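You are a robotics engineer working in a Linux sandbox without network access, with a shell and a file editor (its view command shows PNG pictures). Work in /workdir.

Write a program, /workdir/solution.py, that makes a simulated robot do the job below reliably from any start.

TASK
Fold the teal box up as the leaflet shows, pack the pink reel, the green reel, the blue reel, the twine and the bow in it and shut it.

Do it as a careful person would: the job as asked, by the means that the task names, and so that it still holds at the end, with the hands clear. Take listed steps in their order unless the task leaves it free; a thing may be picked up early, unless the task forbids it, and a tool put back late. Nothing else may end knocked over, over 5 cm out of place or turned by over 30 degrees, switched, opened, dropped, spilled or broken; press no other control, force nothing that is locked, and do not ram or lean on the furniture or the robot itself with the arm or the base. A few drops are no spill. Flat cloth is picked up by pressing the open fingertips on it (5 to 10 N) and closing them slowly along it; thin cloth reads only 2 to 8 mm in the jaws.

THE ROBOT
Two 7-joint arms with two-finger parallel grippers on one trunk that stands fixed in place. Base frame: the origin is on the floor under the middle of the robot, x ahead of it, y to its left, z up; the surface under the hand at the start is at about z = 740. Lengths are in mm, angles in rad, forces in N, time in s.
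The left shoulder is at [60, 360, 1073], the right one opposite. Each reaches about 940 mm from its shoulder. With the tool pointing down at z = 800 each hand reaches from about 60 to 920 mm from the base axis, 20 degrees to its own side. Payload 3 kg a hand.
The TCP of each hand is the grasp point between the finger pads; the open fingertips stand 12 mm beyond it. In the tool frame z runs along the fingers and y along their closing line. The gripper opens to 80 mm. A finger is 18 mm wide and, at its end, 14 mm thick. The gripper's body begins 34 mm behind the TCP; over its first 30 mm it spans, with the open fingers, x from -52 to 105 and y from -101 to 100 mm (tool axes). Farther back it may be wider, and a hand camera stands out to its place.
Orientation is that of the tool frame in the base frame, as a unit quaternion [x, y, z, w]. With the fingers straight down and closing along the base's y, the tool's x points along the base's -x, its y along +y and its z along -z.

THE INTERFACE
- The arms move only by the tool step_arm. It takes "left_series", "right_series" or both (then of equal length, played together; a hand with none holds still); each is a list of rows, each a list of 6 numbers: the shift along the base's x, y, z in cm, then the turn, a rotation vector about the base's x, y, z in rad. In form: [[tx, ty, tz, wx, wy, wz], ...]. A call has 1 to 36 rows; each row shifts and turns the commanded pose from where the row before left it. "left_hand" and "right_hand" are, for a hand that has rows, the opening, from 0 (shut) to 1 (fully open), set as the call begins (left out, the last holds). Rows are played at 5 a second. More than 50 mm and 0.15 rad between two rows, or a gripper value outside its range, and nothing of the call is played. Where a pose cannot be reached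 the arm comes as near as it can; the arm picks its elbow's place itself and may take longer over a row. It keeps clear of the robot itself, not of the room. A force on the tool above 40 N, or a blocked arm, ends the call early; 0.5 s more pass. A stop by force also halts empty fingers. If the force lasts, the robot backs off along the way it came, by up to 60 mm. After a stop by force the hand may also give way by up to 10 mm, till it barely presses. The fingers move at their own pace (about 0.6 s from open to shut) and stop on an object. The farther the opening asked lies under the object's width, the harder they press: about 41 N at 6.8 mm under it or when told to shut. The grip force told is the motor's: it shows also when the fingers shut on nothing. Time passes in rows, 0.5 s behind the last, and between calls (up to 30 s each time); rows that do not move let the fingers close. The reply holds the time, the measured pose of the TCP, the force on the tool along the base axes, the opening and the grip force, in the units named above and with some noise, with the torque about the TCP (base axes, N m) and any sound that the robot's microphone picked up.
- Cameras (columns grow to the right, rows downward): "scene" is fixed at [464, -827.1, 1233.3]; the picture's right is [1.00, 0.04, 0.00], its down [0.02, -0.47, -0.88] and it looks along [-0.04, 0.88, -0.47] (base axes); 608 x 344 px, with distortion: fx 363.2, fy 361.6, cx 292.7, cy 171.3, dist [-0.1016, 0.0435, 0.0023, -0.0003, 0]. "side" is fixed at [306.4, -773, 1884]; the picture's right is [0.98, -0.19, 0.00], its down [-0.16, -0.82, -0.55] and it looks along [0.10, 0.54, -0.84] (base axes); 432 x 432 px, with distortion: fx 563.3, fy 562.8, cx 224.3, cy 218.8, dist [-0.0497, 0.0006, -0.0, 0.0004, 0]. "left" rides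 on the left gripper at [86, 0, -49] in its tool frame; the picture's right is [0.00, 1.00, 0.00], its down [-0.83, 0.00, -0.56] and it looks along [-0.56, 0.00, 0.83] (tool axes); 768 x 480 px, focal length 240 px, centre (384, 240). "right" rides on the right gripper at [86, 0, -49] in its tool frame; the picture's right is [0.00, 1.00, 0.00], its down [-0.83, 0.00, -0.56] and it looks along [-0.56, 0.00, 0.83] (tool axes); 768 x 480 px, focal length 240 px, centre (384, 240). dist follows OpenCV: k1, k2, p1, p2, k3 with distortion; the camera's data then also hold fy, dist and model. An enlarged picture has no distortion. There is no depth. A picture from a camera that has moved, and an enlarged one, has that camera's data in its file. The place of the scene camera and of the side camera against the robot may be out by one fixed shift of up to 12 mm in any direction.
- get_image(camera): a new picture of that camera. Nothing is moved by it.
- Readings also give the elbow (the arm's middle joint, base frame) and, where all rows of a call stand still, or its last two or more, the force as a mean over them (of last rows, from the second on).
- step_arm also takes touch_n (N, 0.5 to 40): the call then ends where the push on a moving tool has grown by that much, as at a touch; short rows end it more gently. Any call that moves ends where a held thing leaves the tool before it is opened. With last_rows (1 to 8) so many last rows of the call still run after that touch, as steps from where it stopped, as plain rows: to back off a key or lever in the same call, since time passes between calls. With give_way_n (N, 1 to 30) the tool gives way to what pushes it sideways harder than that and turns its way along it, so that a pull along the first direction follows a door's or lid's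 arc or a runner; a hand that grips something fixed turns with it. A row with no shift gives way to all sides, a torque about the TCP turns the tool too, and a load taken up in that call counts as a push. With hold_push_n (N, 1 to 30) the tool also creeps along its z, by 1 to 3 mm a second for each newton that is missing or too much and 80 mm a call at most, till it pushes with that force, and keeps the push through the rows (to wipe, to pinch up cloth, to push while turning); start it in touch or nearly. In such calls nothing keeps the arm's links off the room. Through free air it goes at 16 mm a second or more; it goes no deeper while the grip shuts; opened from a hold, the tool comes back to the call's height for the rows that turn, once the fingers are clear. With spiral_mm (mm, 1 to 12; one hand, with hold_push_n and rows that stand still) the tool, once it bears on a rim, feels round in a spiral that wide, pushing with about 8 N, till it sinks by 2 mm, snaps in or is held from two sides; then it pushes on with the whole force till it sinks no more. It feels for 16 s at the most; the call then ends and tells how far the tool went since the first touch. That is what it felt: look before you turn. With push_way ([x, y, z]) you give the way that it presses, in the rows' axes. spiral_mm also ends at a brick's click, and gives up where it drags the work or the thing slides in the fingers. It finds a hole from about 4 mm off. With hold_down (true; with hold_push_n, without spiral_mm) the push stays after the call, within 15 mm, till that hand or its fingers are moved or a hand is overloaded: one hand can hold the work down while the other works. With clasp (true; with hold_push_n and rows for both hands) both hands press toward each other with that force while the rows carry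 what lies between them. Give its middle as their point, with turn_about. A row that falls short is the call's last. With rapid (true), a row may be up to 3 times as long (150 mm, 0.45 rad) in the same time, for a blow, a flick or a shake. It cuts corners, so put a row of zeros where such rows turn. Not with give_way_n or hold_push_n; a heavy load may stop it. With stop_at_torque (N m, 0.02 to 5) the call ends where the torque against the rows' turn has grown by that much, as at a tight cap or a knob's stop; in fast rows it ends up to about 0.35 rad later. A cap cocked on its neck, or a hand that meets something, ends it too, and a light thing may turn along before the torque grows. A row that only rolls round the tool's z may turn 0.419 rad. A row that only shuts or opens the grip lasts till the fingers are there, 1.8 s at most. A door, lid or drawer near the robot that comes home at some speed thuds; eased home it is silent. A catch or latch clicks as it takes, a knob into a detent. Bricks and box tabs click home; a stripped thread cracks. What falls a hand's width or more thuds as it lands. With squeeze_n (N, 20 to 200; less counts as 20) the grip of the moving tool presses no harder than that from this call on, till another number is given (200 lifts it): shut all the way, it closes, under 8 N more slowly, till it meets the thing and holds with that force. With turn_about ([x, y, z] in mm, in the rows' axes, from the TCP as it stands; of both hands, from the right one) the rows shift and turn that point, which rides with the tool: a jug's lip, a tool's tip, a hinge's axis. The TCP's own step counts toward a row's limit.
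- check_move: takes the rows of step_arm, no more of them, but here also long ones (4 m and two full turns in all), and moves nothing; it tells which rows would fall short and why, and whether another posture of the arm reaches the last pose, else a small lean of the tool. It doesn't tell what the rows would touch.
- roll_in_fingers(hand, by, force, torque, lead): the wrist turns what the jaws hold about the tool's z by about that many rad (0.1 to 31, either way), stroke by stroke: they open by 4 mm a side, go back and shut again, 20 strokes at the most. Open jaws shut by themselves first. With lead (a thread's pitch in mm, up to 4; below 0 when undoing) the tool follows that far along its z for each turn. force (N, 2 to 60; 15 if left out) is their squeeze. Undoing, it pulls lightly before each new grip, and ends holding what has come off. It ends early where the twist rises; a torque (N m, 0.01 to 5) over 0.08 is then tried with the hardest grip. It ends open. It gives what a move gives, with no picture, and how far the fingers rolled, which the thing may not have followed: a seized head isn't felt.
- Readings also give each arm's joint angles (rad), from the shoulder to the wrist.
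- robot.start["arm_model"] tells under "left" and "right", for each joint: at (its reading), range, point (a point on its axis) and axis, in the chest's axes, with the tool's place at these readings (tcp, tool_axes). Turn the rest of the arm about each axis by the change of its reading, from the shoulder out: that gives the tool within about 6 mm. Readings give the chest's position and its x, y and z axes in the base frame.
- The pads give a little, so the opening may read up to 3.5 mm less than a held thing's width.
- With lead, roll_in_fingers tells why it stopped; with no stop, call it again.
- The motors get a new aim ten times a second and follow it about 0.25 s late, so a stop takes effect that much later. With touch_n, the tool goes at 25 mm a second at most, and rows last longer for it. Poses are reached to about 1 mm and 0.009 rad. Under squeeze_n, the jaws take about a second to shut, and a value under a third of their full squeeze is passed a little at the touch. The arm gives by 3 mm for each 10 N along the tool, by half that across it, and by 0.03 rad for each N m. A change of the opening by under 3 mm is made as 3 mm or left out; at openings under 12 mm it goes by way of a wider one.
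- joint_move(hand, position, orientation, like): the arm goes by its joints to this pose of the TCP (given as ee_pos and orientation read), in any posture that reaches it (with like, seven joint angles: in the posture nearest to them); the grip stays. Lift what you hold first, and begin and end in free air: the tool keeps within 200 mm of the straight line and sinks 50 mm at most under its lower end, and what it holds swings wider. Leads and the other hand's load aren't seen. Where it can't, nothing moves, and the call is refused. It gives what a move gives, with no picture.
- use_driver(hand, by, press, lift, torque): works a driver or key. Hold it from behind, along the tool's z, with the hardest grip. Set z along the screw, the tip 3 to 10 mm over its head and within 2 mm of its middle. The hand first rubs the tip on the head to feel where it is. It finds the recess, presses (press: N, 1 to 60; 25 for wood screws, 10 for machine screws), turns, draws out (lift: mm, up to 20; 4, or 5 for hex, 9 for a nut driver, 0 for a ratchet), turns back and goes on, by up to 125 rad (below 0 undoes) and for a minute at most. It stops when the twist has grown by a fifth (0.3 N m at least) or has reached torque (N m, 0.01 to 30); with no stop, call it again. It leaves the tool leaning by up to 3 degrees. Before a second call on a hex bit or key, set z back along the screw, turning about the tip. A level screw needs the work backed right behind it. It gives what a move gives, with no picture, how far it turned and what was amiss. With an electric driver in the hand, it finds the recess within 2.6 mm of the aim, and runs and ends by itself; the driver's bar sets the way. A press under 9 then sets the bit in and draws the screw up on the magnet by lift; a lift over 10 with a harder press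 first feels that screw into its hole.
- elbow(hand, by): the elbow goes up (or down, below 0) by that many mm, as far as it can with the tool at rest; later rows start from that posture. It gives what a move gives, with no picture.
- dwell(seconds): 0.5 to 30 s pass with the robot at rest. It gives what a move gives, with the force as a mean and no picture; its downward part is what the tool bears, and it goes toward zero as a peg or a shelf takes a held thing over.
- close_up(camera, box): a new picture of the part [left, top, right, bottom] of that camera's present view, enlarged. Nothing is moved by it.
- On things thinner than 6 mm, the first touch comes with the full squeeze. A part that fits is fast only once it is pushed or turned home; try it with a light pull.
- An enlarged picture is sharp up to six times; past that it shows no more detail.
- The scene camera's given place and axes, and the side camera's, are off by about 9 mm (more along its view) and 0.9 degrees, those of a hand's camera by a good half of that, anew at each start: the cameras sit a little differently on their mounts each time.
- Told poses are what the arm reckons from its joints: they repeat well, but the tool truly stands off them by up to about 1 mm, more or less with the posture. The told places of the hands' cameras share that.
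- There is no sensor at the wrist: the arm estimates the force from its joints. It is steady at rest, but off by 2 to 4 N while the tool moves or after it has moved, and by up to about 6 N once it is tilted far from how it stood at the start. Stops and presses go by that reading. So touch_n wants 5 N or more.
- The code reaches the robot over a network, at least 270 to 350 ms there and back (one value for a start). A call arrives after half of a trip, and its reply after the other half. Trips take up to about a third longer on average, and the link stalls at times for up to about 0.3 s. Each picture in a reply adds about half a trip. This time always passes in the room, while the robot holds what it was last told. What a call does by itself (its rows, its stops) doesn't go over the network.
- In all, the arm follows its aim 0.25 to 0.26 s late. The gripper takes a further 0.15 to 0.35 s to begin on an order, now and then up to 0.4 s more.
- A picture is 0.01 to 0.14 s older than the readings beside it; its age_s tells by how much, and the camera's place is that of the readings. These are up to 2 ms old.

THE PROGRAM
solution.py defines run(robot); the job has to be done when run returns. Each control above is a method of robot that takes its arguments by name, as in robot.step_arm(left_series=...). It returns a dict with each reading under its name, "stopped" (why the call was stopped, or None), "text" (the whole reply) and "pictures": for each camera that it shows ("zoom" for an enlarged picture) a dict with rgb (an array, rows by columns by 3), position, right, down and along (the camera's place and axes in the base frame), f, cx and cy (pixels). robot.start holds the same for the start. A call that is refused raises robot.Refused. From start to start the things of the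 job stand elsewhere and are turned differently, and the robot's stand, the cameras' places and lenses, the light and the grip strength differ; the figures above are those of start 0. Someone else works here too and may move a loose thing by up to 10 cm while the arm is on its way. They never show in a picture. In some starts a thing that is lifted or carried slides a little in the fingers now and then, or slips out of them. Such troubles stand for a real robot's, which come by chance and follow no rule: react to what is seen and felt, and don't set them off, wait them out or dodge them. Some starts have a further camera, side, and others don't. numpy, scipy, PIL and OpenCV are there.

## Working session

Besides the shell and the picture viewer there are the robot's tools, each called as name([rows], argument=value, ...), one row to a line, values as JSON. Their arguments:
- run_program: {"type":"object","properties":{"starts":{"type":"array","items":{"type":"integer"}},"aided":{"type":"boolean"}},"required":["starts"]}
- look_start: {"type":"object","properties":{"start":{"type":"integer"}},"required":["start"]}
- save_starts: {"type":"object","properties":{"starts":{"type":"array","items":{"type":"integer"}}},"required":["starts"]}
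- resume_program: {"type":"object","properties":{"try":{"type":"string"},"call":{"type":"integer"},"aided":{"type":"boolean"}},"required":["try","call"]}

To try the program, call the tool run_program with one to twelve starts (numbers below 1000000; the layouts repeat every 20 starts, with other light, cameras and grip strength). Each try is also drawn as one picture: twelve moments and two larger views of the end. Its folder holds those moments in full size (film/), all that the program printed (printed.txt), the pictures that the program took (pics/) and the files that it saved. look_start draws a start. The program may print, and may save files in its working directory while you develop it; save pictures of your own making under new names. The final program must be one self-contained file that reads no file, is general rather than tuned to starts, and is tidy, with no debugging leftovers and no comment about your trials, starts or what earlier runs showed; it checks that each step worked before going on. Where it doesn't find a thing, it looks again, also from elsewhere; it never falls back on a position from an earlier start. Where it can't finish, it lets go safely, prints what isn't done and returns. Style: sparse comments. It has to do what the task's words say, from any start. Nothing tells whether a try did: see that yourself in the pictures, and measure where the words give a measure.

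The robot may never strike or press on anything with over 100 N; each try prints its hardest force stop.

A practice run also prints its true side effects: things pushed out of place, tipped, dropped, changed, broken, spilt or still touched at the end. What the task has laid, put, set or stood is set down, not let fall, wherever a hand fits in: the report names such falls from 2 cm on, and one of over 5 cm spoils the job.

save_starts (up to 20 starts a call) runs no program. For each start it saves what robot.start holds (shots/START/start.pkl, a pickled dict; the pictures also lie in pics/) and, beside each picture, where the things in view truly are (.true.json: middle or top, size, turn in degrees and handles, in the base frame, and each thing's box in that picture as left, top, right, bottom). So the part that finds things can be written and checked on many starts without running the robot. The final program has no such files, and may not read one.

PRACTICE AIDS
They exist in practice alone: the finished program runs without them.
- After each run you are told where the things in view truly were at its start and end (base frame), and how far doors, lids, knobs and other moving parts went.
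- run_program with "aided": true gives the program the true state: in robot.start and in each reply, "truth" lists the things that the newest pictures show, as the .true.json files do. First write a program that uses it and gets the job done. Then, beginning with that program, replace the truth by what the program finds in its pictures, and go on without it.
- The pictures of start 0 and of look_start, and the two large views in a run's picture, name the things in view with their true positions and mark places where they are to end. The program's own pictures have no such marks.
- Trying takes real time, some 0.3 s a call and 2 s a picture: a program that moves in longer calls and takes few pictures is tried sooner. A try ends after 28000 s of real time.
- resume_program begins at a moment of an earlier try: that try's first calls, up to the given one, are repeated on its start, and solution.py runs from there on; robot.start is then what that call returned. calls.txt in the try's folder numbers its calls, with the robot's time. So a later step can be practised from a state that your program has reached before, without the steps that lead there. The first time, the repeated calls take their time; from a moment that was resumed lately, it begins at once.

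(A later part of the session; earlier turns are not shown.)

```bash
cd /workdir && wc -l *.py && cat e.py
```

```text
    32 bench.py
    19 clr.py
   255 core.py
    86 dev.py
    10 e.py
     4 ed.py
    97 fake.py
    16 final.py
   181 job.py
   117 kin.py
     6 lk.py
    36 main.py
    23 mont.py
    56 off.py
   268 pack.py
    12 rect.py
   128 room.py
  1691 solution.py
   317 steps.py
    13 t1.py
    11 t10.py
     7 t11.py
    15 t12.py
    20 t13.py
     7 t14.py
    19 t15.py
     9 t2.py
     9 t3.py
    29 t4.py
    21 t4b.py
    24 t5.py
    24 t6.py
     5 t7.py
    10 t8.py
    12 t9.py
    24 top.py
   293 vis.py
  3906 total
def main(g):
    aim=dict(g.aim); g.load('/workdir/runs/071_start85/state_4.pkl'); g.aim=aim; g.holding=None
    g.show=('front wall','wall top','inner wall','left front ear','right front ear','left side','right side'); g.cam='left'
    g.box.angles.update(Front.SPRUNG); g.let_go(); g.find_box()
    st=Front.straddle
    def st2(self,job,*a):
        for x in a: st(self,job,x); g.peek()
    Front.straddle=st2
    todo=steps()[5:]
    log(todo[0].do(g))
```

```bash
cd /workdir && cat core.py kin.py
```

```text
from collections import namedtuple
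from contextlib import suppress

import cv2
import numpy as np
from scipy.spatial.transform import Rotation as Rot

L, R = 'left', 'right'
SIDE = {L: 1, R: -1}
TABLE = 740.0
NEAREST, FARTHEST = 322.0, 782.0  # the wrist's level distance from its shoulder
HOVER, HIGH = 130.0, 350.0
UP = np.array([0.0, 0.0, 1.0])


def vec(*v):
    return np.array(v, float)


def unit(v):
    v = np.asarray(v, float)
    return v / np.linalg.norm(v)


def turn(axis, deg):
    return Rot.from_rotvec(unit(axis) * np.radians(deg)).as_matrix()


def sind(a):
    return np.sin(np.radians(a))


def cosd(a):
    return np.cos(np.radians(a))


def down(azimuth, lean=0.0, toward=0.0):
    """Fingers down, the camera on the side `azimuth`, the wrist leaning toward the side `toward`."""
    x = vec(cosd(azimuth), sind(azimuth), 0)
    upright = np.c_[x, np.cross(-UP, x), -UP]
    return turn((-sind(toward), cosd(toward), 0), lean) @ upright


def other(hand):
    return R if hand == L else L


class Trouble(Exception):
    pass


class Overload(Trouble):
    pass


class Rig:
    """Both arms, commanded in a work frame that lies on the table."""

    def __init__(self, robot):
        self.robot = robot
        self.last, self.clicks = robot.start, 0
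        self.origin, self.axes = vec(0, 0, TABLE), np.eye(3)
        self.aim = {h: self.measured(h) for h in (L, R)}
        self.arms = {h: Arm(robot.start, h) for h in (L, R)}

    def call(self, control, **args):
        self.last = getattr(self.robot, control)(**args)
        self.clicks += self.last['text'].partition('heard:')[2].count('click')

    def set_frame(self, x, y, yaw):
        self.origin, self.axes = vec(x, y, TABLE), turn(UP, yaw)

    def measured(self, hand):
        return (np.array(self.last[hand + '_ee_pos'], float),
                Rot.from_quat(self.last[hand + '_orientation']).as_matrix())

    def in_frame(self, p):
        return self.axes.T @ (p - self.origin)

    def pos(self, hand):
        return self.in_frame(self.measured(hand)[0])

    def aim_pos(self, hand):
        return self.in_frame(self.aim[hand][0])

    def aim_rot(self, hand):
        return self.axes.T @ self.aim[hand][1]

    def force(self, hand):
        return self.axes.T @ np.array(self.last[hand + '_force'], float)

    def width(self, hand):
        return self.last[hand + '_grip_width']

    def joints(self, hand):
        return np.array(self.last[hand + '_joint angles'], float)

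    def from_shoulder(self, hand, p):
        return (p - self.in_frame(vec(60, 360 * SIDE[hand], 0))) * (1, 1, 0)

    def beyond_reach(self, hand, p):
        """How far a place is too far (above 0) or too near (below 0) for the upright hand."""
        radius = np.linalg.norm(self.from_shoulder(hand, p))
        return radius - np.clip(radius, NEAREST + 4, FARTHEST)

    def reaching(self, hand, p, rot):
        """The rotation, leaning as much as the arm needs to get to p."""
        lean = np.clip(self.beyond_reach(hand, p) / 3.6, -20, 20)
        return turn(np.cross(self.from_shoulder(hand, p), UP), lean) @ rot

    def within_reach(self, hand, p, radius=760):
        line = self.from_shoulder(hand, p)
        return p - line + unit(line) * np.clip(np.linalg.norm(line), 360, radius)

    def outward(self, hand):
        return unit(self.from_shoulder(hand, self.pos(hand)))

    def rows(self, hand, way):
        """Poses, one a row, through way points (position, rotation or None, mm a row)."""
        p0, r0 = self.aim[hand]
        poses = []
        for point in way:
            p, r, step = (*point, 40.0)[:3]
            p1 = self.origin + self.axes @ np.asarray(p, float)
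            r1 = r0 if r is None else self.axes @ r
            rv = Rot.from_matrix(r1 @ r0.T).as_rotvec()
            if np.linalg.norm(rv) > 2 and Rot.from_rotvec(rv / 2).apply(r0[:, 0])[1] * SIDE[hand] < -0.5:
                rv -= 2 * np.pi * unit(rv)  # the camera cannot pass on the other hand's side
            n = int(max(1, np.ceil(np.linalg.norm(p1 - p0) / step), np.ceil(np.linalg.norm(rv) / 0.13)))
            poses += [(p0 + (p1 - p0) * k / n, Rot.from_rotvec(rv * k / n).as_matrix() @ r0)
                      for k in range(1, n + 1)]
            p0, r0 = p1, r1
        return poses

    def check_apart(self, paths):
        """Refuses paths {hand: joint angles} on which the arms would meet."""
        bodies = [[self.arms[h].spheres(q) for q in [self.joints(h)] + paths.get(h, [])] for h in (L, R)]
        gaps = [gap_between(*[b[min(i, len(b) - 1)] for b in bodies]) for i in range(max(map(len, bodies)))]
        if min(gaps) < min(gaps[0] - 2, 0):
            raise Trouble('the arms would run into each other')

    def stop(self, hands):
        """Why the last call ended early, or None."""
        why = self.last['stopped'] or ('out of reach' if 'out of reach' in self.last['text'] else None)
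        if why:
            for hand in hands:
                self.sync(hand)
            if 'passed its limit' in why:
                raise Overload('a hand met more force than it should')
        return why

    def move(self, ways, grip=None, rest=0, **options):
        """Plays the ways {hand: way points}; gives why the move was stopped, or None."""
        plan = {h: self.rows(h, way) for h, way in ways.items()}
        n = max(len(p) for p in plan.values()) + rest
        plan = {h: p + p[-1:] * (n - len(p)) for h, p in plan.items()}
        self.check_apart({h: self.arms[h].follow(self.joints(h), poses) for h, poses in plan.items()})
        for i in range(0, n, 36):
            args = dict(options)
            for h, poses in plan.items():
                series = []
                for p, r in poses[i:i + 36]:
                    p0, r0 = self.aim[h]
                    series.append(np.r_[(p - p0) / 10, Rot.from_matrix(r @ r0.T).as_rotvec()].tolist())
                    self.aim[h] = (p, r)
                args[h + '_series'] = series
                if grip and h in grip:
                    args[h + '_hand'] = float(np.clip(grip[h] / 80, 0, 1))
            self.call('step_arm', **args)
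            why = self.stop(plan)
            if why:
                return why
        return None

    def go(self, hand, *way, grip=None, **options):
        return self.move({hand: way}, None if grip is None else {hand: grip}, **options)

    def sync(self, hand):
        self.aim[hand] = self.measured(hand)

    def travel(self, ways, grip=None):
        """A move through free air that has to arrive."""
        for _ in range(2):
            why = self.move(ways, grip, rest=1)
            late = [h for h in ways if np.linalg.norm(self.measured(h)[0] - self.aim[h][0]) > 2.5]
            if not why and not late:
                return
            if why and 'force' in why:
                break
            for h in late:
                self.sync(h)
            ways = {h: way[-1:] for h, way in ways.items()}
        raise Trouble('an arm did not get where it was sent')

    def hop(self, hand, way, swivel):
        """Follows the way by joint moves, with the elbow swung outward by so many degrees."""
        arm, poses = self.arms[hand], self.rows(hand, way)
        path = arm.follow(self.joints(hand), poses, swivel)
        if len(path) < len(poses):
            raise Trouble('a place is out of reach')
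        self.check_apart({hand: path})
        for k in arm.hops([self.joints(hand)] + path):
            pos, rot = poses[k - 1]
            try:
                self.call('joint_move', hand=hand, position=pos.tolist(), like=path[k - 1].tolist(),
                          orientation=Rot.from_matrix(rot).as_quat().tolist())
                self.aim[hand] = pos, rot
            except self.robot.Refused:
                self.travel({hand: [(self.in_frame(pos), self.axes.T @ rot)]})
            if self.stop([hand]):
                raise Trouble('an arm did not get where it was sent')

    def transit(self, hand, way, grip=None):
        """A long move through free air. The elbow stays outward, which keeps the forearm off the other arm."""
        if self.joints(hand)[1] < 0:  # swung out while the upper arm leans back, the shoulder would end at its limit
            above = self.within_reach(hand, vec(*self.aim_pos(hand)[:2], HIGH), 720)
            stretched = self.in_frame(vec(720, 360 * SIDE[hand], TABLE + HIGH))
            self.hop(hand, [(above, None), (stretched, down(-90 * SIDE[hand]))], 0)
            way = [(above, None), *way]
        self.hop(hand, way, 35)
        self.travel({hand: way[-1:]}, None if grip is None else {hand: grip})

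    def hover(self, hand, p, rot, grip, height):
        self.transit(hand, [(vec(p[0], p[1], height), rot)], grip)

    def sink(self, hand, p, rot):
        above = vec(p[0], p[1], self.aim_pos(hand)[2])
        self.travel({hand: [(above, rot), (p + 30 * UP, rot, 25), (p + 6 * UP, rot, 12), (p, rot, 3)]})

    def rise(self, hand, to=130.0):
        """Takes the hand straight up, out of any contact."""
        def lift():
            p = self.aim_pos(hand)
            self.go(hand, (p + 24 * UP, None, 8), (vec(p[0], p[1], max(to, p[2] + 40)), None), rest=2)

        try:
            lift()
        except Overload:
            lift()
        self.sync(hand)

    def touch(self, hand, way, reach, step=0.7, force=6.0):
        """Feels along `way`; gives the TCP's place at the touch, or None."""
        why = self.go(hand, (self.aim_pos(hand) + unit(way) * reach, None, step), touch_n=force)
        return self.pos(hand) if why and 'force' in why else None

    def press(self, hand, bias=(0, 0), reach=14.0, force=24.0):
        """Comes down on the work and keeps pressing it to the table."""
        p = self.touch(hand, -UP, reach, step=1.0)
        if p is None:
            raise Trouble('nothing was felt under the holding hand')
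        shift = vec(*bias, 0) - 0.1 * force * self.outward(hand)
        self.go(hand, (p + shift, None, np.linalg.norm(shift) / 9.5), rest=2,
                hold_push_n=force, hold_down=True, push_way=[0, 0, -1])
        return p


FOREARM = [(330, 0, 58), (270, 0, 58), (215, 0, 56), (170, 40, 45), (120, 70, 38), (60, 82, 42), (0, 80, 50)]
HAND = ([(0, 0, -245, 46), (0, 0, -165, 46), (0, 0, -125, 46), (0, 65, -125, 32), (0, -65, -125, 32), (86, 0, -49, 22),
         (55, 0, -80, 15), (-34, 0, -82, 22), (0, 0, -5, 20)]
        + [(0, y, z, 30) for y in (-72, -36, 0, 36, 72) for z in (-62, -92)])


class Arm:
    """An arm's kinematics and its outline as spheres, in the base frame."""

    def __init__(self, start, hand):
        model, chest = start['arm_model'][hand], np.array(start['chest position'])
        self.zero, self.limits = np.array(model['at']), np.array(model['range'])
        self.points, self.axes = np.array(model['point']) + chest, np.array([unit(a) for a in model['axis']])
        self.tcp, self.tool = np.array(model['tcp']) + chest, np.array(model['tool_axes']).T
        self.inward = 1 if hand == R else -1

    def chain(self, q):
        """The joints' points and axes and the tool's place and axes."""
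        rot, shift, points, axes = np.eye(3), np.zeros(3), [], []
        steps = Rot.from_rotvec(self.axes * (q - self.zero)[:, None]).as_matrix()
        for point, axis, step in zip(self.points, self.axes, steps):
            points.append(rot @ point + shift)
            axes.append(rot @ axis)
            rot = rot @ step
            shift = points[-1] - rot @ point
        return np.array(points), np.array(axes), rot @ self.tcp + shift, rot @ self.tool

    def jacobian(self, q):
        points, axes, tcp, tool = self.chain(q)
        return np.c_[np.cross(axes, tcp - points), 300 * axes].T, tcp, tool

    def solve(self, pos, rot, q, within=0.5):
        """The joint angles nearest to q for this pose, or None."""
        free = np.ones(7)
        for _ in range(40):
            jac, tcp, tool = self.jacobian(q)
            miss = np.r_[pos - tcp, 300 * Rot.from_matrix(rot @ tool.T).as_rotvec()]
            if np.linalg.norm(miss) < within:
                return q
            jac *= free
            step = jac.T @ np.linalg.solve(jac @ jac.T + 100 * np.eye(6), miss)
            wanted = q + step / max(1, np.abs(step).max() / 0.4)
            q = np.clip(wanted, *self.limits.T)
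            free[q != wanted] = 0
        return None

    def follow(self, q, poses, swivel=None):
        """The joint angles along the poses, as far as they can be reached."""
        path = []
        for pos, rot in poses:
            q = self.solve(pos, rot, q)
            if q is None:
                break
            if swivel is not None:
                q = self.swing(q, swivel)
            path.append(q)
        return path

    def hops(self, path, stray=9.0):
        """The numbers of a few postures of the path between which joint moves keep the tool near its way."""
        def keeps_to_way(i, j):
            way = np.concatenate([np.linspace(a, b, 12) for a, b in zip(places[i:j], places[i + 1:])])
            made = np.array([self.chain(q)[2] for q in np.linspace(path[i], path[j], 7)])
            return np.linalg.norm(made[:, None] - way, axis=2).min(1).max() < stray

        places, chosen = [self.chain(q)[2] for q in path], [0]
        for j in range(2, len(path)):
            if not keeps_to_way(chosen[-1], j):
                chosen.append(j - 1)
        return chosen[1:] + [len(path) - 1]

    def swivel(self, q):
        """How many degrees the elbow is swung outward about the line from shoulder to wrist."""
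        points = self.chain(q)[0]
        line, elbow = unit(points[5] - points[1]), points[3] - points[1]
        left = unit(np.cross(UP, line))
        return np.degrees(np.arctan2(-self.inward * elbow @ left, elbow @ np.cross(line, left)))

    def swing(self, q, swivel):
        """The posture with the same tool pose whose swivel comes nearest to the one given."""
        _, pos, rot = self.jacobian(q)
        for _ in range(60):
            now = self.swivel(q)
            if abs(swivel - now) < 1:
                break
            idle = np.linalg.svd(self.jacobian(q)[0])[2][-1]
            rate = (self.swivel(q + 0.01 * idle) - now) / 0.01
            ahead = self.solve(pos, rot, q + idle * np.clip((swivel - now) / rate, -0.1, 0.1))
            if ahead is None or self.room(ahead) < min(0.08, self.room(q)):
                break
            q = ahead
        return q

    def room(self, q):
        return min((q - self.limits[:, 0]).min(), (self.limits[:, 1] - q).min())

    def spheres(self, q):
        points, axes, tcp, tool = self.chain(q)
        elbow, wrist, side = points[3], points[5], axes[5] * self.inward
        fore = axes[4] * np.sign(axes[4] @ (elbow - wrist))
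        head = tcp - 207 * tool[:, 2]
        body = [(points[1] - z * UP, 90) for z in (0, 120, 240)] + [((points[1] + elbow) / 2, 70), (elbow, 75)]
        body += [(wrist + t * fore + s * side, r) for t, s, r in FOREARM]
        body += [(wrist + (head - wrist) * k + 5 * side, 50) for k in (0, 0.5, 1)]
        body += [(tcp + tool @ vec(*p), r) for *p, r in HAND]
        return np.array([p for p, _ in body]), np.array([r for _, r in body], float)


def finger_spheres(pos, rot, gap):
    spots = [(0, s * (gap / 2 + y), z, r) for s in (1, -1) for y, z, r in ((6, 3, 16), (12, -12, 19), (16, -27, 22))]
    return np.array([pos + rot @ vec(*p) for *p, _ in spots]), np.array([r for *_, r in spots], float)


def gap_between(a, b):
    return (np.linalg.norm(a[0][:, None] - b[0], axis=2) - a[1][:, None] - b[1]).min()
```

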